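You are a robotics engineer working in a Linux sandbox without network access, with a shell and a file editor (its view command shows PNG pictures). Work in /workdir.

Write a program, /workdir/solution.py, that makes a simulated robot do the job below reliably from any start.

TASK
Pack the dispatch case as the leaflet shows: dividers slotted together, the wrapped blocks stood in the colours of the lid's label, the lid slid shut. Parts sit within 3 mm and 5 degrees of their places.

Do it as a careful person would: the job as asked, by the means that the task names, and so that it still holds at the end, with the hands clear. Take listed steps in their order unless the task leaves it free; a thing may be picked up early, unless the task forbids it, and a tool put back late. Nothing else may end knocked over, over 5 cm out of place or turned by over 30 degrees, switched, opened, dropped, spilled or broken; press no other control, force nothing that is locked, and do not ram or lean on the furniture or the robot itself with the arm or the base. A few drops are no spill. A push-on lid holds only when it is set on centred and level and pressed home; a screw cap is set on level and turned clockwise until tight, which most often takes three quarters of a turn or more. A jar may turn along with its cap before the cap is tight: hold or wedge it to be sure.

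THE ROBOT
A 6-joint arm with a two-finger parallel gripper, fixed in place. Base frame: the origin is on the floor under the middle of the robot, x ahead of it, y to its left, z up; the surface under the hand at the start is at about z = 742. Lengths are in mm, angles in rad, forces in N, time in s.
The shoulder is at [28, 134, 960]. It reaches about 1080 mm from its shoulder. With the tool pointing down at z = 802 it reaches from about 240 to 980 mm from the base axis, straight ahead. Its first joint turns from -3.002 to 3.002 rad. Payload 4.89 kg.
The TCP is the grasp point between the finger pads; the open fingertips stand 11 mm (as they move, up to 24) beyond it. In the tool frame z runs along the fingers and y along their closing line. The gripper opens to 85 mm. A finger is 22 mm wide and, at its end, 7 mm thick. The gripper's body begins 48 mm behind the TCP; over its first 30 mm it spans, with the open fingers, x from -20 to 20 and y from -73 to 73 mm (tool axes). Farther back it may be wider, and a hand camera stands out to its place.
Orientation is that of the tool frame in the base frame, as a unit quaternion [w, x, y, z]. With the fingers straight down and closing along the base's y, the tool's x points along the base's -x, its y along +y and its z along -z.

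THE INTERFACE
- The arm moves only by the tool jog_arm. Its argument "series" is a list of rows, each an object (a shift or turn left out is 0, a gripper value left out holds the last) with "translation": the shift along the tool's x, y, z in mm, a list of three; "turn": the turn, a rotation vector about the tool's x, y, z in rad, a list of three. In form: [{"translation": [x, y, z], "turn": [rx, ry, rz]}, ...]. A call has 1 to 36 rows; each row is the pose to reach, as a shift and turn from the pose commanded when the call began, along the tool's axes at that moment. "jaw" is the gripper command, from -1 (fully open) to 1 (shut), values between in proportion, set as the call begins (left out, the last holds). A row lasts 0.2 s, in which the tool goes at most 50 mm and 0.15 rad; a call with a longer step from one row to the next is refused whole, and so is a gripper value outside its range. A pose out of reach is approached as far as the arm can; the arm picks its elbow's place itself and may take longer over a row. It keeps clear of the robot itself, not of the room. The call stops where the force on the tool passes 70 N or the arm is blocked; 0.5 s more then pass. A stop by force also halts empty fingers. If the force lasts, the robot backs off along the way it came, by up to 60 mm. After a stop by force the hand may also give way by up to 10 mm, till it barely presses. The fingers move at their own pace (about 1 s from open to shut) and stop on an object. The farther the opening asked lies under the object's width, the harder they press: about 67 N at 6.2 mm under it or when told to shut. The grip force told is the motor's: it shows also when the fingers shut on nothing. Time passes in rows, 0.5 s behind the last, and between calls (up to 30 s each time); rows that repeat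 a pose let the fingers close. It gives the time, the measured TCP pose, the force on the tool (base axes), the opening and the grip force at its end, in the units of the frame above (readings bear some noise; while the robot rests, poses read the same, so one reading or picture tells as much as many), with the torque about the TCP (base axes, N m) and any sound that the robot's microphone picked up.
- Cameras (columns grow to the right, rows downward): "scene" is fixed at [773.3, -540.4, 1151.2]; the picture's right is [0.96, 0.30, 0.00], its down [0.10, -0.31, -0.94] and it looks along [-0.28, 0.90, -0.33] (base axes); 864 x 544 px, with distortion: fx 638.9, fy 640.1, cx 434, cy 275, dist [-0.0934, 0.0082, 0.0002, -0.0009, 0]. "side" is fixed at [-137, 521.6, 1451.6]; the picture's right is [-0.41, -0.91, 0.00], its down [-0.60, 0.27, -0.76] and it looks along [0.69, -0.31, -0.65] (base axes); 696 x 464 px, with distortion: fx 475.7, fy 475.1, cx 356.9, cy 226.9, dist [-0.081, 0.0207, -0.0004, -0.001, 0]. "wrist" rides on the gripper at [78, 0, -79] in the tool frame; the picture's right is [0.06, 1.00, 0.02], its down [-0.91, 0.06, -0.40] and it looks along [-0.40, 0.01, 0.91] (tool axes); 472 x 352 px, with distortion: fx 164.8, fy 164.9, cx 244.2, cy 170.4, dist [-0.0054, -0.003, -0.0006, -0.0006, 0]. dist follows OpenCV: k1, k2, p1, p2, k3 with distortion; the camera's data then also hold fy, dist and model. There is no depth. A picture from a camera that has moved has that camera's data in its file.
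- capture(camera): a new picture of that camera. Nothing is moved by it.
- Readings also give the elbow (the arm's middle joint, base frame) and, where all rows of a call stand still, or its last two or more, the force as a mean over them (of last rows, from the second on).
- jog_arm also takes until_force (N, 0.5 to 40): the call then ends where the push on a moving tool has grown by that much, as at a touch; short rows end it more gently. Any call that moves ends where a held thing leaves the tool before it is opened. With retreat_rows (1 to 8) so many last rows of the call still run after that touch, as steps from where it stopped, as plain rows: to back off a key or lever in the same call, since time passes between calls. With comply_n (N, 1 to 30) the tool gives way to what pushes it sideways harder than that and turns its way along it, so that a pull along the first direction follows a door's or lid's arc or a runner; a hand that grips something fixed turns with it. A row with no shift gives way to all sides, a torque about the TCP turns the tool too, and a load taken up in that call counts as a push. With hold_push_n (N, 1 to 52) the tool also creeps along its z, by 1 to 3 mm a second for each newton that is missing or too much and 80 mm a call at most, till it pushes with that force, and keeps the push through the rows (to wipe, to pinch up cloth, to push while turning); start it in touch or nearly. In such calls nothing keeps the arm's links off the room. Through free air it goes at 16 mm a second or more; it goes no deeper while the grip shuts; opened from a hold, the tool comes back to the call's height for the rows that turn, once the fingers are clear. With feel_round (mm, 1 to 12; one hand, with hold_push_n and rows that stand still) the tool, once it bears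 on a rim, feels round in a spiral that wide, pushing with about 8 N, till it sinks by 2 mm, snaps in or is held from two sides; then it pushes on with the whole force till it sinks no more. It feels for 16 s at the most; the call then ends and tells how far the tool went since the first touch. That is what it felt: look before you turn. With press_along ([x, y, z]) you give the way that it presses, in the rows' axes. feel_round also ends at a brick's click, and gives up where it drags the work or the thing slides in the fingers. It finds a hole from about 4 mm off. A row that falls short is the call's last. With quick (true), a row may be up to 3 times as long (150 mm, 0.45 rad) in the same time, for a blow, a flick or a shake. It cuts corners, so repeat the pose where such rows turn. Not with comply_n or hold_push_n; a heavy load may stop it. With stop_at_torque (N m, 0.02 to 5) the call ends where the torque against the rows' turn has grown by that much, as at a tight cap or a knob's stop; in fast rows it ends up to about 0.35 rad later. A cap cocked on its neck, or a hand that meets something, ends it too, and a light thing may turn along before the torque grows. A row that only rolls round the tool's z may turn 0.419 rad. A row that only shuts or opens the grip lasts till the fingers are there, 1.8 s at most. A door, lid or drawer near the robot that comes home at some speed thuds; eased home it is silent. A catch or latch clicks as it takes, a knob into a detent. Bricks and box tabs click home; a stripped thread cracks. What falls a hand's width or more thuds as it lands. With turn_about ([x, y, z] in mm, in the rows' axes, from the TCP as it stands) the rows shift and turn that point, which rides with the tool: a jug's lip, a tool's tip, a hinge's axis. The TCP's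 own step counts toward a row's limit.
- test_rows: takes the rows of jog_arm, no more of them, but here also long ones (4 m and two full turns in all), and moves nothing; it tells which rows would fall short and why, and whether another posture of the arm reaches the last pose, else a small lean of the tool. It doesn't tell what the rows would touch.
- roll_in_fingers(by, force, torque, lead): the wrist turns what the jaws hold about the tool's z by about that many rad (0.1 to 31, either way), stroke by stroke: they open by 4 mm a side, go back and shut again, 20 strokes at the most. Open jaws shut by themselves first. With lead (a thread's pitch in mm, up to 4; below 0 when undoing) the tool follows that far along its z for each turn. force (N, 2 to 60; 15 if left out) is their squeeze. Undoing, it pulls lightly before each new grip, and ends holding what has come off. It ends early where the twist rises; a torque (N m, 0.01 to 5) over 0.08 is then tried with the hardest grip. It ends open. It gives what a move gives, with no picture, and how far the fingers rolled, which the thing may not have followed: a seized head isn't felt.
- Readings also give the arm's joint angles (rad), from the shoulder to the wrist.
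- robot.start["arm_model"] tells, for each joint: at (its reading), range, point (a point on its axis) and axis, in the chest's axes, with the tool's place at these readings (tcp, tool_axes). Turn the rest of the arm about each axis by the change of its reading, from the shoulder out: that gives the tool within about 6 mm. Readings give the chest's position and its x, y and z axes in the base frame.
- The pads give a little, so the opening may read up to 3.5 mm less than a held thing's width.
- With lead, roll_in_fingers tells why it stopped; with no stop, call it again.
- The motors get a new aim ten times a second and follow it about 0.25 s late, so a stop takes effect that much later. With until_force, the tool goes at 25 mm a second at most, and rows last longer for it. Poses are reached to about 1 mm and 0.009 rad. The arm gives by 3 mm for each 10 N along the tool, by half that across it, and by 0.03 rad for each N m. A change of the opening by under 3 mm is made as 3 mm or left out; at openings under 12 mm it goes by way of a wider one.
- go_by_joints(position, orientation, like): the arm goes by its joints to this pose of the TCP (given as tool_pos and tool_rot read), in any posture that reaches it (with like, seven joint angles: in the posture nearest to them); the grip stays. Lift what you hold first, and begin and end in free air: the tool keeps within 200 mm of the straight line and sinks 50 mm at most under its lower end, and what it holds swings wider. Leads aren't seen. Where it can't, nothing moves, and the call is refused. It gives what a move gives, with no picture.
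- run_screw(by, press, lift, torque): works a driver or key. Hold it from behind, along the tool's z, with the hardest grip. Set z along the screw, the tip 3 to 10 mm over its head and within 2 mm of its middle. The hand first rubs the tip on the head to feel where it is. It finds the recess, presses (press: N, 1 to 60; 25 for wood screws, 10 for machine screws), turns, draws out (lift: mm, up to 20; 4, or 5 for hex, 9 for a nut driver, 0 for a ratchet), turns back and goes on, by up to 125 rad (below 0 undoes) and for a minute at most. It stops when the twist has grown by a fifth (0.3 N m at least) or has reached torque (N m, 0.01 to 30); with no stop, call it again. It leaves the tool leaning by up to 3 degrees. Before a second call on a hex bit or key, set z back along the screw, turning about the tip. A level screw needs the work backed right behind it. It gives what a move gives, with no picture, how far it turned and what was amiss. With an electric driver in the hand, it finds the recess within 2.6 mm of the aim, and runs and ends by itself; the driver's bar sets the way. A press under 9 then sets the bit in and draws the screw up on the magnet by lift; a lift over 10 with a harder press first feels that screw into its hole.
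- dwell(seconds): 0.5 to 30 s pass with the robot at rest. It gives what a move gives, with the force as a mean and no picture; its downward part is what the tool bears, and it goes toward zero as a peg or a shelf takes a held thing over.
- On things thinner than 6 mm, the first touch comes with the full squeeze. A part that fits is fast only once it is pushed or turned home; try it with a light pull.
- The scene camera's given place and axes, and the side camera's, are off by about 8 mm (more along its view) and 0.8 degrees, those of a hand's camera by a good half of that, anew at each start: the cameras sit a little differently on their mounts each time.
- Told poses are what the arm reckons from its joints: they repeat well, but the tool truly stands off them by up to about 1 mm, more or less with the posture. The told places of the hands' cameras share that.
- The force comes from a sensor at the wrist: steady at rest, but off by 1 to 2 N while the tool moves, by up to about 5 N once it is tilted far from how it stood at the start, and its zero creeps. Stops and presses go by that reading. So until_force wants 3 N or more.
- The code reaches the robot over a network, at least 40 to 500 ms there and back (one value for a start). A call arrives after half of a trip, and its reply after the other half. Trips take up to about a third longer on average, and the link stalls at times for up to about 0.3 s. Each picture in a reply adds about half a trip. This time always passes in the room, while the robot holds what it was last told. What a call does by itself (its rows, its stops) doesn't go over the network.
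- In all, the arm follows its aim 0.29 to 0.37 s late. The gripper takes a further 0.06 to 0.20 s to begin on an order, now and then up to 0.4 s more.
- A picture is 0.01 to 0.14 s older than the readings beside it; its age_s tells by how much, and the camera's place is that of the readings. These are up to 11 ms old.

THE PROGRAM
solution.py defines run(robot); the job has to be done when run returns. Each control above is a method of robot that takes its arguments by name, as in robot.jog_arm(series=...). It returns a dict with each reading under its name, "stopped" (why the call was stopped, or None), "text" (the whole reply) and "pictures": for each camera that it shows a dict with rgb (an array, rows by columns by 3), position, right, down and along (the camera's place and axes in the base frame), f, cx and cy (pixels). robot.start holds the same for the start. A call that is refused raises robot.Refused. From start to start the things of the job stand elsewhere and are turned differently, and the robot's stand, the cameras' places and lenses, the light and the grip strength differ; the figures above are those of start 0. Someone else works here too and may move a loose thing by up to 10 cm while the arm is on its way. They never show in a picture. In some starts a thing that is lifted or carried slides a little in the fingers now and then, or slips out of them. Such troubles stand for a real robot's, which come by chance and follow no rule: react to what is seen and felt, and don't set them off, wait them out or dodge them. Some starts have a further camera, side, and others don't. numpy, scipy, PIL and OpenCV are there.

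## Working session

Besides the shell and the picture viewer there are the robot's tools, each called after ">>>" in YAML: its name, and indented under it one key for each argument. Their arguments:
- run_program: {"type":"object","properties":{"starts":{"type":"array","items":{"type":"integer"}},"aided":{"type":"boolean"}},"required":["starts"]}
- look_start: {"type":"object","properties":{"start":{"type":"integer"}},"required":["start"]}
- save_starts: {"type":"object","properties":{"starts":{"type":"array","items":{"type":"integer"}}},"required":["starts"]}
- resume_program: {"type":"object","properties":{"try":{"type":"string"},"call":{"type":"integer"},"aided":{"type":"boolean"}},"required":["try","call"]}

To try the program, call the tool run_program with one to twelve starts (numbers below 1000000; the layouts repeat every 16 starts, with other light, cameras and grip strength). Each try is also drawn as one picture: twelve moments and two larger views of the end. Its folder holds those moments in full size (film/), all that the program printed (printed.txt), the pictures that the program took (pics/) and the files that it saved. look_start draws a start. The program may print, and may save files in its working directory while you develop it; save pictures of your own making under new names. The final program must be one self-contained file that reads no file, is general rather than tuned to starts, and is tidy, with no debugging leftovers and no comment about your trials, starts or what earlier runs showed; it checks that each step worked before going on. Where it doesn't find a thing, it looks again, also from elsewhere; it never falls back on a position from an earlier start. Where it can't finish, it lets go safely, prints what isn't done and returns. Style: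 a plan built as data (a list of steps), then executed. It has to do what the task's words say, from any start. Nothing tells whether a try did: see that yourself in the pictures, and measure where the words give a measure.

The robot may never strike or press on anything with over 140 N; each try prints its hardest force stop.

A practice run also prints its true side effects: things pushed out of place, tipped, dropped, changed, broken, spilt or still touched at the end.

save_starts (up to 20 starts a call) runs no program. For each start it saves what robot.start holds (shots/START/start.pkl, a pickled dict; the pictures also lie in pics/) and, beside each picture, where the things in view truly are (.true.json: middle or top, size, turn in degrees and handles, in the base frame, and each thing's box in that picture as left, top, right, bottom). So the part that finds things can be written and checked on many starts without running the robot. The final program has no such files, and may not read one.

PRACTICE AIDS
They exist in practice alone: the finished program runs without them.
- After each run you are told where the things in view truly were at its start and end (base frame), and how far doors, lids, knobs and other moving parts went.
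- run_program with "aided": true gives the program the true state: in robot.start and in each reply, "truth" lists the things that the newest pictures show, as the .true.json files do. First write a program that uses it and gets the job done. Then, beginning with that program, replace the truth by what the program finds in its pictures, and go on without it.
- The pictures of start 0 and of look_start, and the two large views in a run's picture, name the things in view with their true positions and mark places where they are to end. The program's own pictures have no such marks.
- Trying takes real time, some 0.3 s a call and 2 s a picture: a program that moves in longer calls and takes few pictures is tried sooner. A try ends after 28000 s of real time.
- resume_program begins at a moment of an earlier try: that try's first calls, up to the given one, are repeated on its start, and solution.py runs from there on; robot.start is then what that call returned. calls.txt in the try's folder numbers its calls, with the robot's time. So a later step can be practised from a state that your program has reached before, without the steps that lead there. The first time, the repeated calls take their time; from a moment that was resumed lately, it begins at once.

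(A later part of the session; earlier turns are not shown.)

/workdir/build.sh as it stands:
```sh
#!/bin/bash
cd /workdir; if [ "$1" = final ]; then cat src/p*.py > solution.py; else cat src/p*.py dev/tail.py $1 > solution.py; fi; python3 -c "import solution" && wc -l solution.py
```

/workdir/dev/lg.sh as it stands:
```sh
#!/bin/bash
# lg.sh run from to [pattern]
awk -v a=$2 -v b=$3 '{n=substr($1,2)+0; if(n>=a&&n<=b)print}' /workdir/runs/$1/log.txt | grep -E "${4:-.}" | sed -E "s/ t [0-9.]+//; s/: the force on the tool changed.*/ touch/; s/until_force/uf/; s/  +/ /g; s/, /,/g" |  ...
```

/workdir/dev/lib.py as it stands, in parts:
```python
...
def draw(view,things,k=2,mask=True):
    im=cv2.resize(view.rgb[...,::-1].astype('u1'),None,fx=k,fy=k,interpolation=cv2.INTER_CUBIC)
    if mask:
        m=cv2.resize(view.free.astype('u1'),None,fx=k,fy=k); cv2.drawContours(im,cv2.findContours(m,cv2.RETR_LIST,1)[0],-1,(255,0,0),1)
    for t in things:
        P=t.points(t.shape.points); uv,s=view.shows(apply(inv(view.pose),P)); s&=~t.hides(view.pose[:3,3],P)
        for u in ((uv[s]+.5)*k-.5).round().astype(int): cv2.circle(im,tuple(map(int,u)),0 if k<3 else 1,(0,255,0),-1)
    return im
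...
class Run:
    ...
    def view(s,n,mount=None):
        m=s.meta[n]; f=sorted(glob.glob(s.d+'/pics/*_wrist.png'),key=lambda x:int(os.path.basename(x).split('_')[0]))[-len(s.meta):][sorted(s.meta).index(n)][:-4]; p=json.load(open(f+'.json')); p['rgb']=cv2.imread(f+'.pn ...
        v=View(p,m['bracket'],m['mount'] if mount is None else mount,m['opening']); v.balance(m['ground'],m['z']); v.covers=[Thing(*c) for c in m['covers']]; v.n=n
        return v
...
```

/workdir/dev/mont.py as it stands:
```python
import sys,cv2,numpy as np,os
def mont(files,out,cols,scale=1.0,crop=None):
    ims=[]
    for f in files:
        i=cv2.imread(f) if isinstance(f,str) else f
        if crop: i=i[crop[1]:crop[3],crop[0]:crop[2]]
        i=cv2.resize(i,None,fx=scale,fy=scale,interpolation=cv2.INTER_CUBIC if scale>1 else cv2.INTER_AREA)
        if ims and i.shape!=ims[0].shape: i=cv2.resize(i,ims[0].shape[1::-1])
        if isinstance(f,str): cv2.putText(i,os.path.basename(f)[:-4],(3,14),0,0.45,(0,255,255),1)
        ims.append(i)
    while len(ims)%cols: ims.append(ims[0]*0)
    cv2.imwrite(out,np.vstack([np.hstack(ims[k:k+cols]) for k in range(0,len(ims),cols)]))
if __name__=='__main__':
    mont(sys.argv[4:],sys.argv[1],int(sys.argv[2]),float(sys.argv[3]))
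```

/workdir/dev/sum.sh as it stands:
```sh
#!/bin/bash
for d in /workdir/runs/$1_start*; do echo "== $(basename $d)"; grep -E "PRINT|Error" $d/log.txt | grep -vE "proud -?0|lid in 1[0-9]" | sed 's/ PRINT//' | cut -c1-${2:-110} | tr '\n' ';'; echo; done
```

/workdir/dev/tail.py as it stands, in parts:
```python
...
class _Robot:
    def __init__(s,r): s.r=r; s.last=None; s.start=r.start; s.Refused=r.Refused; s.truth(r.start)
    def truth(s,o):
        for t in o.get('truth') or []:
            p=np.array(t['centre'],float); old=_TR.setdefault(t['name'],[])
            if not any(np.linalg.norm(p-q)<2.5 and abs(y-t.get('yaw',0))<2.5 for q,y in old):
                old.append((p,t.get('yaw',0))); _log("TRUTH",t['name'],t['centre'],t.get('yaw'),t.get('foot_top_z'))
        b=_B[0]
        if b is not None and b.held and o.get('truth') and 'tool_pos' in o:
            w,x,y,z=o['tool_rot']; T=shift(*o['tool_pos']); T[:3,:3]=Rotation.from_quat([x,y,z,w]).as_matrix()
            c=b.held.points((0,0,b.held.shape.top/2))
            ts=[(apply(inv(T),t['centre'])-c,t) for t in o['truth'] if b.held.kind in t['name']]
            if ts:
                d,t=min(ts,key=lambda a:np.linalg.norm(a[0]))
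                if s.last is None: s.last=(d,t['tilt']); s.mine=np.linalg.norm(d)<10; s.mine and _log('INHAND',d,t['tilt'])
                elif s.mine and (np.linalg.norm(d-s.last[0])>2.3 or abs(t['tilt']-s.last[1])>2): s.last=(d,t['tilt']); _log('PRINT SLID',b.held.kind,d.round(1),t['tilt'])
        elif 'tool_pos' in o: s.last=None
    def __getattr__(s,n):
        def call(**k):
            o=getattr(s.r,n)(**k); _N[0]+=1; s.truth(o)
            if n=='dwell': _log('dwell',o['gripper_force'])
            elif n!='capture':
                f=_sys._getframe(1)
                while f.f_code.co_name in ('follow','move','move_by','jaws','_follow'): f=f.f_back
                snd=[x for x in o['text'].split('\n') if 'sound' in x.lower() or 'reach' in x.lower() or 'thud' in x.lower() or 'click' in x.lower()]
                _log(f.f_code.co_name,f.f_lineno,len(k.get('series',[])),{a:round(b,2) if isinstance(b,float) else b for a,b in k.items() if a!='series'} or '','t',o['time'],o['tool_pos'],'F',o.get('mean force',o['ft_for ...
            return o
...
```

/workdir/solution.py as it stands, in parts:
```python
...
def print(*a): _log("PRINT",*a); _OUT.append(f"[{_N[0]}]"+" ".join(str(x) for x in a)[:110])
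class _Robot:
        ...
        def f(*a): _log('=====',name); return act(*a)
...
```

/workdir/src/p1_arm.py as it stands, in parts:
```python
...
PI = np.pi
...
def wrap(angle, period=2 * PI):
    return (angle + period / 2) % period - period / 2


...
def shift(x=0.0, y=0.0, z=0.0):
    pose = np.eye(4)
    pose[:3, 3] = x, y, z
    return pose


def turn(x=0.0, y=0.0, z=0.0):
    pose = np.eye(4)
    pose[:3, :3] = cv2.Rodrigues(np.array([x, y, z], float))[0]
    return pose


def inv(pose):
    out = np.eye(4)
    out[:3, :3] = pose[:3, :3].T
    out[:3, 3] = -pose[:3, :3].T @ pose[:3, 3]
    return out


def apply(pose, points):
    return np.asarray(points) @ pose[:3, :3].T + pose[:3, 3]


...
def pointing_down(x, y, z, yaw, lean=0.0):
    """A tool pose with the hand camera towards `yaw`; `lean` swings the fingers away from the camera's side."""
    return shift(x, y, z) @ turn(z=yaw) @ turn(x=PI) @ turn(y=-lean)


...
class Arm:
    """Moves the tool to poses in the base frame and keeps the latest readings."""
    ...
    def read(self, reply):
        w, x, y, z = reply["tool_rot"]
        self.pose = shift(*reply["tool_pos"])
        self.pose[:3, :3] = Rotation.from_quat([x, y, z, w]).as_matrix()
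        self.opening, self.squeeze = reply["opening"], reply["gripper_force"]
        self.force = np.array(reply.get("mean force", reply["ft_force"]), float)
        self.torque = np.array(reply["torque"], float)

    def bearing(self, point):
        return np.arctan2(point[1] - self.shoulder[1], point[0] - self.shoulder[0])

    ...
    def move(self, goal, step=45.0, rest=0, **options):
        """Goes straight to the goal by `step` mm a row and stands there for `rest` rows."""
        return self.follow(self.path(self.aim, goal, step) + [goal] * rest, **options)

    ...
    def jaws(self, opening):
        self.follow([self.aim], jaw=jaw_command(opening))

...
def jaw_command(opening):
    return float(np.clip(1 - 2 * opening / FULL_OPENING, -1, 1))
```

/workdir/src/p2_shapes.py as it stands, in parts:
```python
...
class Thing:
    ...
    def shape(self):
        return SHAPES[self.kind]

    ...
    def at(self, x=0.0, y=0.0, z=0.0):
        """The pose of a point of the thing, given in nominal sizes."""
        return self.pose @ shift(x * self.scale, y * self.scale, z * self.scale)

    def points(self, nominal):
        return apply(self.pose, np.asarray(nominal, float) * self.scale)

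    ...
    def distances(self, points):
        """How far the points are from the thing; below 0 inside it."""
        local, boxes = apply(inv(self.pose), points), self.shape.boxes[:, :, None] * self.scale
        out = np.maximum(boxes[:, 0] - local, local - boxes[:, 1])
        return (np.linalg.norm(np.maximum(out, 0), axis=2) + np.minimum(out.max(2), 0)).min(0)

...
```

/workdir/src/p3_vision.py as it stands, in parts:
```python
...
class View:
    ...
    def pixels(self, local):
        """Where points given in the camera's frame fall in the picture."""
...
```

```bash
cd /workdir; dev/sum.sh 019
```

```text
== 019_start10
[61] SLID long [ 1.5 -1.2 10.4] 0;[81] SLID long [0.5 0.3 1.9] 0;[87] SLID long [ 0.2 -0.2  7.5] 0;[113] SLID short [-0.6  0.3  9.9] 0;[159] SLID short [-0.4 -0.3  3.4] 0;[206] SLID block [-0.4  0.2 27.5] 0;[247] SLID block [ 0.5 -0.  12. ] 0;[285] SLID block [-1.1  0.1 13.5] 0;[364] SLID block [ 0.1  0.1 10.8] 0;[442] SLID block [-0.1  0.5 13. ] 0;[483] SLID block [-0.2 -0.9 13.3] 0;[565] SLID block [ 0.3  0.5 29.5] 0;[632] SLID block [-0.1 -0.1 12.9] 0;[701] SLID block [-0.8 -0.4 13. ] 0;[768] SLID block [-0.3  0.5 17.3] 0;[793] lid [ 0.6 -0.8 -0.5] 0.96;[793] The case is packed and shut.;
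== 019_start11
[60] SLID long [0.3 0.4 9.7] 0;[83] wiggle 0 2 0 5.0 0.34;[84] wiggle 0 2 1 3.3 0.27;[88] slot in long divider 2: the part doesn't go in;[100] SLID long [1.1 0.4 0.7] 7;[108] SLID long [ 0.5 -0.2  0.8] 1;[115] SLID long [-0.5 -0.9 11.5] 0;[137] wiggle 0 2 0 4.0 -0.31;[138] wiggle 0 2 1 4.0 -0.35;[139] wiggle 0 2 -1 3.7 -0.3;[140] wiggle 2 3 0 4.0 -0.38;[144] SLID short [ 1.4  0.5 10.2] 0;[238] SLID block [-1.7  0.  29.7] 0;[277] SLID block [-1.5  2.  11.2] 0;[316] SLID block [ 0.2  0.6 11.7] 0;[355] SLID block [-0.1  0.4 16. ] 0;[394] SLID block [ 1.3 -0.5 12.9] 0;[473] SLID block [ 0.7  0.3 11.4] 0;[513] SLID block [-0.3 -0.3 12.1] 0;[553] SLID block [ 0.3  0.4 29.8] 0;[592] SLID block [ 0.4  0.2 11.8] 0;[671] SLID block [ 0.2  0.1 17.6] 0;[696] lid [ 0.5 -0.7 -0.2] 0.95;[696] The case is packed and shut.;
== 019_start2
[60] slot in long divider 1: the part doesn't go in;[72] SLID long [-0.4  0.1 -0.4] 8;[80] SLID long [ 0.1  0.  -0.7] 0;[87] SLID long [ 0.2  0.5 11.5] 0;[111] wiggle 0 2 0 2.6 -0.19;[114] SLID long [ 1.9  0.  10.4] 0;[140] SLID short [ 0.7 -0.3 10. ] 0;[188] wiggle 0 2 0 4.4 0.13;[189] wiggle 0 2 1 3.3 -0.18;[190] wiggle 0 2 -1 3.3 -0.19;[191] wiggle 2 3 0 3.2 -0.18;[237] SLID block [ 1.4 -0.8 30.5] 0;[277] SLID block [ 0.3 -0.1 11. ] 0;[314] SLID block [ 0.   0.  11.5] 0;[352] SLID block [-1.1  0.2 17. ] 0;[391] SLID block [-0.5 -0.5 10.1] 0;[431] SLID block [-0.4  0.2  9.5] 0;[471] SLID block [ 0.2 -0.5 10.4] 0;[510] SLID block [ 0.5 -1.6 12.2] 0;[589] SLID block [ 0.2  1.6 10.7] 0;[656] SLID block [ 1.3 -1.3 12.5] 0;[746] lid [ 0.4  0.5 -0.2] 0.94;[746] The case is packed and shut.;
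== 019_start3
[60] SLID long [ 1.4  0.2 13.3] 0;[85] SLID long [-1.5  0.5 14. ] 0;[107] wiggle 0 2 0 5.3 0.32;[111] SLID short [ 0.4 -1.7 13.7] 0;[204] SLID block [-1.1 -0.1 29.8] 0;[243] SLID block [ 0.2 -0.2 11.5] 0;[282] SLID block [-1.4  0.1 11.2] 0;[322] SLID block [-0.1 -0.2 15.6] 0;[361] SLID block [ 0.   0.4 11.6] 0;[401] SLID block [-0.8  0.3 11.6] 0;[440] SLID block [ 0.7 -0.3 11.7] 0;[509] SLID block [-0.7 -0.2 12.6] 0;[554] stand block 2 of row 3: the arm was stopped on its way;[576] stand block 2 of row 3: the arm was stopped on its way;[598] stand block 2 of row 3: the arm was stopped on its way;[598] Not done: stand block 2 of row 3; stand block 3 of row 3; stand block 4 of row 3; slide the lid shut;
== 019_start5
[60] SLID long [-0.1  0.2  9.8] 0;[85] SLID long [-0.5 -0.2 10.6] 0;[111] SLID short [-1.3 -0.5  9.1] 0;[137] SLID short [0.4 0.1 1.5] 0;[144] slot in short divider 3: no such part is to be seen;[224] SLID block [ 0.  -0.6 29.1] 0;[264] SLID block [ 0.5  0.2 11.5] 0;[305] SLID block [ 0.2 -0.3 11.1] 0;[345] SLID block [-0.4  0.2 17.9] 0;[385] SLID block [-0.4  0.2 11.1] 0;[422] SLID block [-0.8 -0.1 11.9] 0;[453] SLID block [-0.3 -0.7 -2. ] 0;[491] SLID block [ 0.2 -0.2 11.6] 0;[529] SLID block [-0.2 -0.2 11.8] 0;[636] SLID block [ 0.4 -0.1 11.9] 0;[705] SLID block [-0.2 -0.1 11.2] 0;[712] stand block 4 of row 3: the arm was stopped on its way;[735] stand block 4 of row 3: the arm was stopped on its way;[757] stand block 4 of row 3: the arm was stopped on its way;[757] Not done: stand block 4 of row 3; slide the lid shut;
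== 019_start6
[56] SLID long [-0.8  1.7  0.8] 0;[60] SLID long [-0.2  1.3 10. ] 0;[78] SLID long [ 0.3  1.5 -0.2] 0;[86] SLID long [-1.1  1.2  8.3] 0;[112] SLID short [ 0.5 -0.7  9.4] 0;[135] wiggle 0 2 0 3.1 0.03;[139] SLID short [ 0.5 -0.2  0.8] 0;[210] SLID block [-0.9  1.1 29.4] 0;[236] SLID block [ 1.3 -0.6  0.2] 1;[252] SLID block [ 0.6 -0.4 14. ] 0;[291] SLID block [ 2.  -0.6 11.1] 0;[372] SLID block [ 0.7  1.  12.7] 0;[414] SLID block [ 0.2  1.2 12. ] 0;[457] SLID block [ 0.   1.4 11.4] 0;[494] SLID block [ 0.1  1.9 11.7] 0;[536] SLID block [ 0.5 -0.3 28.3] 0;[580] SLID block [ 1.3 -0.4 12. ] 0;[624] SLID block [ 0.2 -1.1 10.2] 0;[690] lid [ 0.6  0.  -0.5] 0.96;[690] The case is packed and shut.;
== 019_start8
[61] SLID long [ 0.4  0.8 12.3] 0;[80] slot in long divider 2: the part has slipped out of the fingers;[110] SLID long [  0.4  -2.7 101.3] 7;[111] SLID long [ -7.1  15.3 129. ] 90;[111] slot in long divider 2: the arm was stopped on its way;[130] slot in long divider 2: no such part is to be seen;[130] Not done: slot in long divider 2; slot in short divider 1; slot in short divider 2; slot in short divide;
== 019_start9
[60] SLID long [ 0.3  0.1 11.4] 0;[85] SLID long [ 1.7  0.  12.5] 0;[110] SLID short [ 0.8  1.3 12.8] 0;[201] SLID block [-0.1  0.2 28.5] 0;[238] SLID block [-0.8  0.3 10.8] 0;[276] SLID block [-0.4  0.9 11. ] 0;[314] SLID block [-0.2  0.2 15.8] 0;[352] SLID block [ 0.2  0.4 12.1] 0;[389] SLID block [-0.2  0.1 10.6] 0;[427] SLID block [-0.7 -0.1  9.4] 0;[465] SLID block [ 0.5 -0.  10.2] 0;[540] SLID block [-0.5 -0.2 11.1] 0;[605] SLID block [-0.3  0.7  9.7] 0;[650] slide the lid shut: the part is not where it was;[691] lid [ 0.5  0.3 -0.6] 0.96;[691] The case is packed and shut.;
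```

```bash
cd /workdir; python3 - <<'E'
p='dev/tail.py'; s=open(p).read()
s=s.replace("if b is not None and b.held and o.get('truth') and 'tool_pos' in o:","if b is not None and b.held and o.get('truth') and 'tool_pos' in o and not jaw:").replace("def truth(s,o):","def truth(s,o,jaw=False):").replace("_N[0]+=1; s.truth(o)","_N[0]+=1; s.truth(o,'jaw' in k)")
open(p,'w').write(s)
E
dev/lg.sh 019_start8 73 82 "TRUTH|take|close|line_up|travel|rise|let_go|PRINT" 330; dev/lg.sh 019_start8 98 113 "TRUTH|take|close|line_up|travel|rise|let_go|PRINT| long" 330;  dev/lg.sh 019_start3 553 554 "travel" 400; dev/lg.sh 019_start5 710 712 "travel" 400
```

```text
[74] take 968 4 [577.1,418.9,808.2] F [0.4,1.2,0.7] T [-0.18,0.07,0.02] op 22.1 0.0 
[75] take 969 6 {'uf': 6} [577.0,418.9,784.3] F [0.7,0.8,0.2] T [-0.11,0.08,0.01] op 22.1 0.0 
[76] close_on 944 1 {'jaw': 1.0} [577.0,418.8,784.2] F [0.83,0.85,0.16] T [-0.13,0.07,0.01] op 5.9 96.0 
[77] take 978 3 [576.7,418.8,804.7] F [0.8,1.0,0.1] T [-0.14,0.1,0.0] op 0.0 51.4 stopped in row 3: the held thing left the tool; the commanded pose is now the measured one 
[78] rise 685 5 [576.8,418.9,909.5] F [0.4,0.5,0.6] T [-0.07,0.06,-0.01] op 0.0 76.5 
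[79] travel 700 25 [557.0,195.1,880.1] F [0.7,1.0,1.1] T [-0.14,0.1,0.02] op 0.0 76.5 
[80] PRINT slot in long divider 2: the part has slipped out of the fingers
[81] let_go 984 1 {'jaw': 0.69} [557.0,195.1,880.2] F [0.8,0.89,1.0] T [-0.12,0.12,0.01] op 12.9 0.2 
[82] rise 685 2 [557.2,195.2,909.9] F [1.1,0.4,-0.3] T [-0.06,0.16,0.0] op 12.9 0.0 
[99] travel 700 8 [525.5,397.4,924.3] F [0.42,1.54,0.48] T [-0.15,0.03,0.0] op 12.9 0.0 
[100] long cream [576.41 418.43 738.25] 91.6 1.0 0.61
[100] ===== slot in long divider 2
[101] travel 700 11 {'jaw': 0.48} [576.5,418.9,838.5] F [0.2,1.0,1.1] T [-0.14,0.03,0.01] op 22.1 0.2 
[103] rise 685 3 [576.5,418.7,909.6] F [0.2,1.0,0.9] T [-0.14,0.04,-0.01] op 22.1 0.0 
[104] travel 700 16 {'jaw': 0.48} [576.6,419.0,838.2] F [-0.3,0.6,0.9] T [-0.06,-0.04,0.01] op 22.1 0.1 
[106] take 968 4 [577.0,419.0,807.5] F [0.0,0.5,0.2] T [-0.07,0.0,0.02] op 22.1 0.2 
[107] take 969 6 {'uf': 6} [576.8,419.1,783.7] F [0.5,0.4,0.0] T [-0.05,0.07,0.0] op 22.1 0.1 
[108] close_on 944 1 {'jaw': 1.0} [576.8,419.1,783.7] F [0.44,0.45,0.18] T [-0.04,0.08,0.0] op 5.9 96.2 
[109] TRUTH long divider [577.0,419.0,775.0] -88.0 [758.0,792.0]
[109] take 978 3 [577.0,419.2,803.3] F [0.2,0.6,0.4] T [-0.08,0.02,0.0] op 5.9 96.3 
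[110] TRUTH long divider [580.0,418.0,780.0] -89.0 [763.0,798.0]
[110] PRINT SLID long [ 0.4 -2.7 101.3] 7
[110] rise 685 5 [576.9,418.8,909.8] F [0.5,0.6,0.5] T [-0.07,0.07,0.0] op 0.0 0.6 ['heard: thud']
[111] TRUTH long divider [562.0,421.0,752.0] -88.0 [749.0,755.0]
[111] PRINT SLID long [ -7.1 15.3 129. ] 90
[111] travel 700 25 [576.5,413.7,909.5] F [0.5,1.0,-0.7] T [-0.13,0.08,0.01] op 0.0 77.3 stopped in row 1: the held thing left the tool; the commanded pose is now the measured one 
[111] PRINT slot in long divider 2: the arm was stopped on its way
[112] let_go 984 1 {'jaw': 0.69} [576.6,413.5,909.5] F [0.63,1.07,-0.61] T [-0.15,0.11,0.01] op 12.9 0.1 
[113] travel 700 10 [504.5,611.5,924.9] F [0.87,0.69,1.04] T [-0.01,0.14,0.0] op 12.9 0.1 
[554] travel 700 21 {'jaw': 0.11} [732.3,737.0,920.6] F [-1.7,-0.1,1.1] T [-0.01,-0.1,-0.05] op 37.4 0.0 ['out of reach,approached as far as the arm can: row 3 (row 3: joint 3 at its end (1 is at the shoulder); short by 1.0 mm and 0.052 rad)']
[712] travel 700 24 {'jaw': 0.15} [699.3,789.8,916.3] F [0.4,-3.2,-1.8] T [0.54,0.09,0.07] op 36.7 0.0 ['out of reach,approached as far as the arm can: row 5 (row 5: joint 3 at its end (1 is at the shoulder); short by 3.0 mm and 0.105 rad)']
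```

```bash
cd /workdir; grep -h -m1 STOCK runs/019_start8/log.txt | cut -c1-60; cat > dev/x1.py <<'E'

def run(robot):
    T={}
    class R:
        start=robot.start
        def jog_arm(s,**k):
            o=robot.jog_arm(**k); T['t']=o['truth']; T['s']=o['stopped']; T['time']=o['time']; return o
    arm=Arm(R()); f=open('x.txt','w'); T['t']=robot.start['truth']
    sc=1.03
    for rnd in range(3):
      B=[t for t in T['t'] if 'case' not in t['name'] and np.hypot(t['centre'][0]-28,t['centre'][1]-134)<850 and t['tilt']<2]
      for t in B:
        blk='block' in t['name']; w=25*sc if blk else 6
        x,y,_=t['centre']; b=arm.bearing((x,y))+PI
        g=pointing_down(x-0.3,y-0.5,t['foot_top_z'][1]+11.5,b+wrap(np.radians(t['yaw'])-b,PI/2 if blk else PI))
        arm.move(shift(z=120)@g,jaw=jaw_command(w+14)); arm.move(g,step=20,rest=1)
        arm.jaws(w-0.65 if blk else 0); t0=T['time']
        c0=apply(inv(arm.pose),t['centre']); out=[]; last=np.zeros(3)
        for goal,step in [(shift(z=20),7),(shift(z=120),25),(shift(-100,0,120),20),(shift(-100,100,120),20),(shift(z=120),20),(shift(z=60),3),(shift(z=1),5)]:
            arm.move(goal@g,step=step,rest=1)
            d,u=min(((apply(inv(arm.pose),u['centre'])-c0,u) for u in T['t'] if u['name']==t['name']),key=lambda a:np.linalg.norm(a[0]))
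            if np.linalg.norm(d-last)>2.2 or T['s']:
                last=d; out.append((round(T['time']-t0,1),goal[:3,3].tolist(),d.round().tolist(),u['tilt'],arm.squeeze,(T['s'] or '')[:30]))
            if np.linalg.norm(d)>25 or T['s']: break
        print(rnd,t['name'][:6],round(t0),*out,file=f,end='\n' if out else '; ')
        arm.jaws(w+10); arm.move(shift(z=g[2,3]+120-arm.aim[2,3])@arm.aim,step=25)
    f.close()
E
cat src/p1_arm.py dev/x1.py > solution.py
```

```text
[36] STOCK 15.3 z 733.4 scale 1.029 mount [ 6.83 -0.72  3.23
```

```bash
cd /workdir; sed -i "s/    sc=1.03/    sc=sum([t for t in T['t'] if 'case' in t['name']][0]['size'])\/356.3/" dev/x1.py; cat src/p1_arm.py dev/x1.py > solution.py
```

```text
(no output)
```

>>> run_program:
  starts: [8,24]
  aided: true

```text
start 8: the program ran to its end; ended at 1276 s after 539 calls; force stops 0; side effects: none; picture: runs/020_start8/film.png
truly, at the start (base frame, mm): dispatch case middle [575.0, 199.0, 776.0], turned -79.0 degrees; long divider middle [577.0, 419.0, 756.0], turned -88.0 degrees; long divider middle [613.0, 420.0, 756.0], turned -88.0 degrees; short divider middle [469.0, 415.0, 756.0], turned -88.0 degrees; short divider middle [505.0, 416.0, 756.0], turned -88.0 degrees; short divider middle [541.0, 418.0, 756.0], turned -88.0 degrees; copper wrapped block middle [556.0, -70.0, 765.0], turned 5.0 degrees; silver wrapped block middle [602.0, 23.0, 765.0], turned -61.0 degrees; dark wrapped block middle [652.0, 53.0, 765.0], turned 88.0 degrees; silver wrapped block middle [505.0, -88.0, 765.0], turned -123.0 degrees; dark wrapped block middle [444.0, 1.0, 765.0], turned -84.0 degrees; copper wrapped block middle [461.0, 47.0, 765.0], turned -2.0 degrees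; copper wrapped block middle [696.0, -78.0, 765.0], turned 142.0 degrees; dark wrapped block middle [533.0, 23.0, 765.0], turned -87.0 degrees; silver wrapped block middle [408.0, -60.0, 765.0], turned -39.0 degrees; dark wrapped block middle [392.0, -204.0, 765.0], turned -35.0 degrees
truly, at the end (base frame, mm): dispatch case middle [575.0, 199.0, 776.0], turned -79.0 degrees; long divider middle [576.0, 419.0, 756.0], turned -88.0 degrees; long divider middle [613.0, 419.0, 756.0], turned -88.0 degrees; short divider middle [482.0, 416.0, 752.0], turned -88.0 degrees; short divider middle [519.0, 413.0, 752.0], turned -88.0 degrees; short divider middle [540.0, 419.0, 756.0], turned -88.0 degrees; copper wrapped block middle [557.0, -70.0, 765.0], turned 5.0 degrees; silver wrapped block middle [602.0, 24.0, 765.0], turned -61.0 degrees; dark wrapped block middle [653.0, 53.0, 765.0], turned 88.0 degrees; silver wrapped block middle [505.0, -89.0, 765.0], turned -123.0 degrees; dark wrapped block middle [445.0, 0.0, 765.0], turned -86.0 degrees; copper wrapped block middle [460.0, 46.0, 765.0], turned -2.0 degrees; copper wrapped block middle [695.0, -79.0, 765.0], turned 142.0 degrees; dark wrapped block middle [533.0, 23.0, 765.0], turned -87.0 degrees; silver wrapped block middle [406.0, -61.0, 765.0], turned -39.0 degrees; dark wrapped block middle [390.0, -206.0, 765.0], turned -35.0 degrees

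start 24: the program ran to its end; ended at 1161 s after 540 calls; force stops 0; side effects: none; picture: runs/020_start24/film.png
truly, at the start (base frame, mm): dispatch case middle [575.0, 199.0, 776.0], turned -79.0 degrees; long divider middle [577.0, 419.0, 756.0], turned -88.0 degrees; long divider middle [613.0, 420.0, 756.0], turned -88.0 degrees; short divider middle [469.0, 415.0, 756.0], turned -88.0 degrees; short divider middle [505.0, 416.0, 756.0], turned -88.0 degrees; short divider middle [541.0, 418.0, 756.0], turned -88.0 degrees; copper wrapped block middle [556.0, -70.0, 765.0], turned 5.0 degrees; silver wrapped block middle [602.0, 23.0, 765.0], turned -61.0 degrees; dark wrapped block middle [652.0, 53.0, 765.0], turned 88.0 degrees; silver wrapped block middle [505.0, -88.0, 765.0], turned -123.0 degrees; dark wrapped block middle [444.0, 1.0, 765.0], turned -84.0 degrees; copper wrapped block middle [461.0, 47.0, 765.0], turned -2.0 degrees; copper wrapped block middle [696.0, -78.0, 765.0], turned 142.0 degrees; dark wrapped block middle [533.0, 23.0, 765.0], turned -87.0 degrees; silver wrapped block middle [408.0, -60.0, 765.0], turned -39.0 degrees; dark wrapped block middle [392.0, -204.0, 765.0], turned -35.0 degrees
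truly, at the end (base frame, mm): dispatch case middle [575.0, 199.0, 776.0], turned -79.0 degrees; long divider middle [576.0, 419.0, 756.0], turned -88.0 degrees; long divider middle [612.0, 420.0, 756.0], turned -88.0 degrees; short divider middle [469.0, 414.0, 756.0], turned -88.0 degrees; short divider middle [505.0, 417.0, 756.0], turned -88.0 degrees; short divider middle [554.0, 418.0, 752.0], turned -88.0 degrees; copper wrapped block middle [556.0, -70.0, 765.0], turned 5.0 degrees; silver wrapped block middle [602.0, 23.0, 765.0], turned -61.0 degrees; dark wrapped block middle [652.0, 53.0, 765.0], turned 88.0 degrees; silver wrapped block middle [505.0, -88.0, 765.0], turned -123.0 degrees; dark wrapped block middle [444.0, 0.0, 765.0], turned -85.0 degrees; copper wrapped block middle [461.0, 47.0, 765.0], turned -2.0 degrees; copper wrapped block middle [696.0, -78.0, 765.0], turned 142.0 degrees; dark wrapped block middle [534.0, 23.0, 765.0], turned -87.0 degrees; silver wrapped block middle [408.0, -61.0, 765.0], turned -39.0 degrees; dark wrapped block middle [391.0, -206.0, 765.0], turned -35.0 degrees
```

```bash
cd /workdir; cat runs/020_start8/x.txt; echo; echo; cat runs/020_start24/x.txt
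```

```text
0 long d 7; 0 long d 36; 0 short  64; 0 short  92 (14.9, [0.0, 0.0, 60.0], [4.0, 0.0, 65.0], 0, 62.7, 'stopped in row 19: the held th')
0 short  116; 0 copper 146; 0 silver 173; 0 dark w 201; 0 silver 229; 0 dark w 257; 0 copper 284; 0 copper 313; 0 dark w 341; 0 silver 369; 0 dark w 397; 1 long d 430; 1 long d 459; 1 short  487; 1 short  515; 1 short  543; 1 copper 575; 1 silver 602; 1 dark w 630; 1 silver 657; 1 dark w 685; 1 copper 713; 1 copper 741; 1 dark w 769; 1 silver 797; 1 dark w 825; 2 long d 856; 2 long d 884; 2 short  913; 2 short  941 (3.6, [0.0, 0.0, 120.0], [0.0, 0.0, 4.0], 0, 95.9, '')
2 short  971; 2 copper 1002; 2 silver 1030; 2 dark w 1057; 2 silver 1086; 2 dark w 1114; 2 copper 1141; 2 copper 1169; 2 dark w 1198; 2 silver 1226; 2 dark w 1254; 

0 long d 6; 0 long d 32; 0 short  58; 0 short  83; 0 short  109; 0 copper 136; 0 silver 161; 0 dark w 186; 0 silver 212; 0 dark w 237; 0 copper 262; 0 copper 288; 0 dark w 314; 0 silver 339; 0 dark w 365; 1 long d 392; 1 long d 419; 1 short  444; 1 short  470; 1 short  495; 1 copper 522; 1 silver 547; 1 dark w 572; 1 silver 598; 1 dark w 623; 1 copper 648; 1 copper 674; 1 dark w 700; 1 silver 726; 1 dark w 751; 2 long d 780; 2 long d 806; 2 short  831; 2 short  857; 2 short  883; 2 copper 911; 2 silver 936; 2 dark w 962; 2 silver 987; 2 dark w 1013; 2 copper 1038; 2 copper 1064; 2 dark w 1089; 2 silver 1115; 2 dark w 1140; 
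```

```bash
cd /workdir; python3 - <<'E'
p='dev/x1.py'; s=open(p).read()
s=s.replace("range(3)","range(12)").replace("if 'case' not in t['name'] and","if 'divider' in t['name'] and").replace("if blk else 0)","if blk else (3.2 if rnd%2==0 else 0))")
s=s.replace("(shift(-100,0,120),20),(shift(-100,100,120),20),(shift(z=120),20),(shift(z=60),3),(shift(z=1),5)","(shift(z=25),25),(shift(z=15),0.2),(shift(z=1),5)")
s=s.replace("print(rnd,t['name'][:6],round(t0),","print(rnd,t['name'][:1],round(arm.squeeze),")
open(p,'w').write(s)
E
cat src/p1_arm.py dev/x1.py > solution.py
```

```text
(no output)
```

>>> run_program:
  starts: [8]
  aided: true

```text
start 8: the program ran to its end; ended at 1154 s after 453 calls; force stops 0; side effects: none; picture: runs/021_start8/film.png
truly, at the start (base frame, mm): dispatch case middle [575.0, 199.0, 776.0], turned -79.0 degrees; long divider middle [577.0, 419.0, 756.0], turned -88.0 degrees; long divider middle [613.0, 420.0, 756.0], turned -88.0 degrees; short divider middle [469.0, 415.0, 756.0], turned -88.0 degrees; short divider middle [505.0, 416.0, 756.0], turned -88.0 degrees; short divider middle [541.0, 418.0, 756.0], turned -88.0 degrees; copper wrapped block middle [556.0, -70.0, 765.0], turned 5.0 degrees; silver wrapped block middle [602.0, 23.0, 765.0], turned -61.0 degrees; dark wrapped block middle [652.0, 53.0, 765.0], turned 88.0 degrees; silver wrapped block middle [505.0, -88.0, 765.0], turned -123.0 degrees; dark wrapped block middle [444.0, 1.0, 765.0], turned -84.0 degrees; copper wrapped block middle [461.0, 47.0, 765.0], turned -2.0 degrees; copper wrapped block middle [696.0, -78.0, 765.0], turned 142.0 degrees; dark wrapped block middle [533.0, 23.0, 765.0], turned -87.0 degrees; silver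 wrapped block middle [408.0, -60.0, 765.0], turned -39.0 degrees; dark wrapped block middle [392.0, -204.0, 765.0], turned -35.0 degrees
truly, at the end (base frame, mm): dispatch case middle [575.0, 199.0, 776.0], turned -79.0 degrees; long divider middle [577.0, 422.0, 756.0], turned -88.0 degrees; long divider middle [612.0, 418.0, 756.0], turned -88.0 degrees; short divider middle [482.0, 416.0, 752.0], turned -89.0 degrees; short divider middle [505.0, 419.0, 756.0], turned -88.0 degrees; short divider middle [555.0, 419.0, 752.0], turned -88.0 degrees; copper wrapped block middle [556.0, -70.0, 765.0], turned 5.0 degrees; silver wrapped block middle [602.0, 23.0, 765.0], turned -61.0 degrees; dark wrapped block middle [652.0, 53.0, 765.0], turned 88.0 degrees; silver wrapped block middle [505.0, -88.0, 765.0], turned -123.0 degrees; dark wrapped block middle [444.0, 1.0, 765.0], turned -84.0 degrees; copper wrapped block middle [461.0, 47.0, 765.0], turned -2.0 degrees; copper wrapped block middle [696.0, -78.0, 765.0], turned 142.0 degrees; dark wrapped block middle [533.0, 23.0, 765.0], turned -87.0 degrees; silver wrapped block middle [408.0, -60.0, 765.0], turned -39.0 degrees; dark wrapped block middle [392.0, -204.0, 765.0], turned -35.0 degrees
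```

```bash
cd /workdir; cat runs/021_start8/x.txt; cd dev; python3 - <<'E'
from lib import *
R=Run('019_start8'); ns=[n for n in R.meta if n>112]
ims=[]
for n in ns[:2]+ns[-1:]:
    v=R.view(n); k=3; im=draw(v,[],k,False); c=v.pixels(apply(inv(v.pose),(545,420,750))).astype(int)
    x=int(np.clip(c[0]-70,0,332)); y=int(np.clip(c[1]-70,0,212)); ims.append(im[y*k:(y+140)*k,x*k:(x+140)*k])
mont(ims,'a.png',3)
E
```

```text
0 l 33; 0 l 96; 0 s 96; 0 s 95; 0 s 96; 1 l 97; 1 l 97; 1 s 96; 1 s 96; 1 s 96; 2 l 96; 2 l 34; 2 s 96; 2 s 35; 3 l 97; 3 l 97; 3 s 56 (3.3, [0.0, 0.0, 120.0], [-1.0, -15.0, 125.0], 90, 56.3, 'stopped in row 5: the held thi')
3 s 96; 4 l 96; 4 l 96; 4 s 96; 5 l 96; 5 l 96; 5 s 96 (5.5, [0.0, 0.0, 25.0], [0.0, -0.0, 4.0], 0, 96.1, '')
6 l 96; 6 l 96; 6 s 96; 7 l 96; 7 l 96; 7 s 96; 8 l 96; 8 l 96; 8 s 0 (2.0, [0.0, 0.0, 20.0], [-3.0, 0.0, 20.0], 0, 0.1, 'stopped in row 4: the held thi')
9 l 96; 9 l 97; 9 s 96; 10 l 96; 10 l 96; 10 s 96; 11 l 97; 11 l 96; 11 s 96; 
```

View /workdir/dev/a.png

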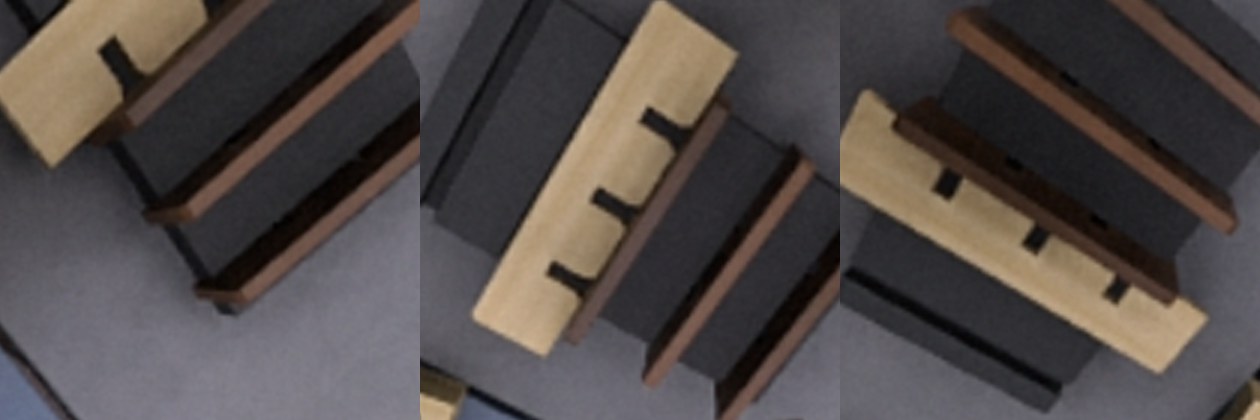

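```bash
cd /workdir; P="seen|INHAND|error|work_in|lower_in|TRUTH (long|disp)"; dev/lg.sh 019_start2 44 61 "$P" 150; echo; dev/lg.sh 019_start11 70 88 "$P" 150; echo; dev/lg.sh 019_start5 36 36 "short" 100;  dev/lg.sh 019_start9 640 652 "seen|fit|TRUTH" 150; grep " lid  \[" runs/019_start9/log.txt | grep -v fit;  dev/lg.sh 019_start3 549 554 "travel|rise" 100
```

```text
[46] seen [-0.12 -0.05 -0.41] 0.8894640415308784
[50] TRUTH long divider [24.0,788.0,777.0] -3.0 [761.0,794.0]
[50] INHAND [-0.28 -0.08 -0.59] 0
[51] TRUTH long divider [24.0,788.0,885.0] -3.0 [869.0,901.0]
[52] TRUTH long divider [307.0,777.0,850.0] -12.0 [833.0,867.0]
[53] error [-0.3 0.95 11.22] [ 2.15 2.2 -3.5 ]
[54] TRUTH long divider [306.0,779.0,839.0] -12.0 [823.0,856.0]
[55] error [-1.2 -0.14 0.62] [ 2.04 2.22 -3.18]
[57] TRUTH long divider [307.0,778.0,831.0] -12.0 [815.0,848.0]
[57] work_in 1079 6 [306.6,778.4,857.7] F [0.42,0.25,-0.17] T [-0.05,0.07,0.02] op 5.6 78.5 
[58] TRUTH long divider [308.0,778.0,819.0] -12.0 [803.0,836.0]
[58] work_in 1079 8 [307.3,778.8,845.8] F [0.07,-0.03,-0.25] T [0.01,0.03,0.02] op 5.6 78.9 
[59] lower_in 1098 16 {'uf': 5} [306.8,778.8,844.9] F [0.0,0.1,-0.9] T [-0.01,0.01,0.01] op 5.6 79.2 stopped in row 3 touch
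[60] lower_in 1101 3 [307.9,778.8,865.4] F [0.3,0.3,-0.7] T [-0.04,0.04,0.0] op 5.6 79.0 
[61] TRUTH long divider [308.0,778.0,886.0] -12.0 [869.0,903.0]

[72] seen [-0.09 0.16 0.57] 0.9212771456607532
[76] TRUTH long divider [379.0,467.0,774.0] -43.0 [758.0,790.0]
[76] INHAND [ 0.42 -0.43 0.13] 0
[77] TRUTH long divider [379.0,467.0,881.0] -43.0 [865.0,897.0]
[78] TRUTH long divider [573.0,307.0,845.0] -44.0 [829.0,861.0]
[79] error [-0.63 1.09 12.17] [-1.36 -0.12 -5.85]
[80] TRUTH long divider [574.0,308.0,833.0] -44.0 [817.0,850.0]
[81] error [-0.22 -0.79 0.03] [-2.18 -0.6 2.98]
[83] TRUTH long divider [574.0,307.0,828.0] -43.0 [810.0,846.0]
[83] work_in 1079 6 [574.0,307.3,855.1] F [0.43,-1.17,4.98] T [0.13,0.29,0.05] op 5.7 65.9 
[84] work_in 1085 12 [573.4,307.7,854.6] F [0.02,-0.76,3.29] T [0.15,0.18,0.04] op 5.7 65.4 
[85] work_in 1085 12 [573.8,307.9,853.3] F [-0.05,-0.24,-0.03] T [-0.01,-0.01,0.02] op 5.7 66.4 
[86] TRUTH long divider [574.0,307.0,814.0] -44.0 [797.0,832.0]
[86] work_in 1079 8 [573.6,307.8,841.3] F [-0.32,-0.09,-0.18] T [0.0,-0.06,0.03] op 5.7 65.6 
[87] TRUTH long divider [574.0,307.0,802.0] -44.0 [785.0,819.0]
[87] lower_in 1098 15 {'uf': 5} [573.5,307.8,828.9] F [0.1,0.3,-0.6] T [-0.07,0.01,0.02] op 5.7 65.9 stopped in row 7 touch
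[88] lower_in 1101 4 [574.4,306.8,860.3] F [-0.1,-0.3,-0.6] T [0.02,-0.02,-0.01] op 5.7 65.3 

[36] short brown [130.32 665.41 745.47] 177.4 1.0 0.59
[36] short brown [132.4 699.46 745.25] 177.1 1.0 0.56
[641] fit check_held block copper [265.16 699.78 766.04] -111.2 d [-0.78 -0. 0.49] [ 0. 14. 0.] sc 0.7
[644] fit check_case case [226.9 751.47 739.66] -21.3 d [-0.11 0.1 0. ] [ 0. 0. -0.] sc 0.89
[644] fit stand_block block copper [264.64 699.98 747.9 ] -111.2 d [-1.82 -0.18 0. ] [0. 0. 3.] sc 0.71
[650] seen [-1.99 0.19 0. ] 0.14499464276519294
[36]      lid  [164.98 557.62 741.01] 26.5 1.0 0.94
[669]      lid  [222.08 538.06 739.66] 26.5 1.0 0.93
[550] rise 685 1 [302.2,702.2,920.8] F [-0.8,-1.0,0.9] T [0.18,-0.1,-0.01] op 29.6 0.1 
[551] travel 700 16 {'jaw': 0.11} [733.0,738.1,865.0] F [-1.6,-1.3,1.9] T [0.1,-0.04,0.01] op 37.4 0
[553] rise 685 3 [733.1,738.2,921.5] F [-2.0,-1.3,1.8] T [0.09,-0.09,-0.03] op 37.4 0.1 
[554] travel 700 21 {'jaw': 0.11} [732.3,737.0,920.6] F [-1.7,-0.1,1.1] T [-0.01,-0.1,-0.05] op 37.4
```

```bash
cd /workdir; cat > dev/stats.py <<'E'
import glob,re,sys,numpy as np
np.set_printoptions(precision=2,suppress=True,linewidth=200)
D={}
num=lambda s:[float(x) for x in re.findall(r'-?\d+\.?\d*(?:e-?\d+)?',s)]
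for f in glob.glob(f'/workdir/runs/{sys.argv[1]}_start*/log.txt'):
    L=open(f).read().split('\n'); step=''; held=None
    for l in L:
        if '=====' in l: step=' '.join(l.split()[2:5]).rstrip(' 1234')
        if 'fit check_case' in l: D.setdefault('case sc',[]).append(num(l)[-1:])
        if '] seen' in l: D.setdefault('seen '+step,[]).append(num(l)[1:])
        if 'INHAND' in l: D.setdefault('inhand '+step,[]).append(num(l)[1:4])
        if 'fit check_held block' in l: held=(l.split()[4],[num(l)[k] for k in (-7,-5,-3,-1)])
        if '] error' in l and 'block' in step: D.setdefault('held above '+held[0],[]).append(held[1])
        if '] drop' in l: D.setdefault('held down '+held[0],[]).append(held[1])
        if 'fit stand_block' in l: D.setdefault('after '+l.split()[4],[]).append([num(l)[k] for k in (-7,-6,-2,-1)])
for k,v in sorted(D.items()):
    v=np.array(v); print(k,len(v),'mean',v.mean(0),'sd',v.std(0),'min',v.min(0),'max',v.max(0))
E
python3 dev/stats.py 019; cd dev; python3 - <<'E'
from lib import *
import re
for s in (2,3,5,6,9,10,11):
    L=open(f'../runs/019_start{s}/log.txt').read()
    def g(k):
        x=[float(a) for a in re.findall(r'-?\d+\.?\d*',re.search(r'\]      %s .*'%k,L).group(0))]; return Thing(k,shift(*x[:3])@turn(z=np.radians(x[3])))
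    c,l=g('case'),g('leaflet'); lid=Thing('lid',c.at(153,0,70))
    print(s,round(l.distances(lid.points(lid.shape.points)).min()),end='; ')
E
```

```text
after copper 26 mean [-0.34  0.03  5.54  0.68] sd [ 0.86  0.72 22.54  0.06] min [ -1.87  -1.22 -33.     0.54] max [ 1.07  1.75 59.    0.81]
after dark 27 mean [ -0.02  -0.15 -10.89   0.55] sd [ 1.09  0.84 39.46  0.07] min [ -2.71  -1.45 -86.     0.41] max [  1.39   1.44 109.     0.69]
after silver 27 mean [-0.04 -0.19  6.93  0.78] sd [ 0.79  0.49 18.32  0.05] min [ -1.63  -1.26 -30.     0.66] max [ 1.66  0.83 57.    0.87]
case sc 381 mean [0.87] sd [0.03] min [0.77] max [0.94]
held above copper 52 mean [ 0.13  0.29 -0.9   0.69] sd [0.32 0.39 5.08 0.06] min [ -0.63  -0.49 -14.     0.56] max [ 0.76  1.37 15.    0.81]
held above dark 54 mean [  1.16   0.19 -18.67   0.56] sd [ 1.9   0.58 29.16  0.08] min [ -1.55  -0.76 -95.     0.4 ] max [ 5.09  1.99 18.    0.71]
held above silver 54 mean [0.18 0.65 1.56 0.72] sd [0.32 0.39 4.15 0.08] min [ -0.68  -0.51 -10.     0.53] max [0.96 1.63 8.   0.85]
held down copper 26 mean [-0.94  0.42 16.73  0.66] sd [0.47 0.51 8.16 0.07] min [-1.69 -0.61  0.    0.49] max [-0.05  1.68 35.    0.78]
held down dark 27 mean [-0.54  0.45  4.96  0.58] sd [0.75 0.53 8.6  0.07] min [ -2.13  -0.43 -15.     0.36] max [ 0.72  1.55 23.    0.71]
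held down silver 27 mean [-1.05  0.47 14.93  0.66] sd [ 0.62  0.61 11.04  0.08] min [-2.45 -0.8   1.    0.46] max [-0.19  1.93 37.    0.78]
inhand slot in long 16 mean [ 0.02 -0.11 -0.27] sd [0.35 0.36 0.49] min [-0.48 -0.9  -1.5 ] max [0.81 0.43 0.46]
inhand slot in short 21 mean [ 0.02 -0.21 -0.66] sd [0.41 0.45 0.54] min [-0.67 -1.5  -1.92] max [1.01 0.43 0.46]
inhand stand block 78 mean [ 0.03  0.1  -0.24] sd [0.5  0.45 0.43] min [-1.05 -0.82 -1.6 ] max [1.26 1.5  0.62]
seen slide the lid 6 mean [-0.25  0.05  0.    0.8 ] sd [0.79 0.12 0.   0.29] min [-1.99 -0.09  0.    0.14] max [0.23 0.2  0.   0.95]
seen slot in long 17 mean [-0.03  0.04  0.19  0.91] sd [0.16 0.2  0.44 0.02] min [-0.34 -0.34 -0.57  0.87] max [0.26 0.32 1.14 0.94]
seen slot in short 21 mean [-0.08 -0.12  0.02  0.87] sd [0.37 0.22 0.46 0.02] min [-1.2  -0.46 -0.79  0.83] max [0.47 0.44 0.91 0.9 ]
seen stand block 91 mean [-0.04 -0.05  0.    0.76] sd [0.38 0.34 0.   0.11] min [-1.33 -1.58  0.    0.51] max [1.27 0.67 0.   0.89]
2 138; 3 21; 5 80; 6 -40; 9 130; 10 119; 11 119; 
```

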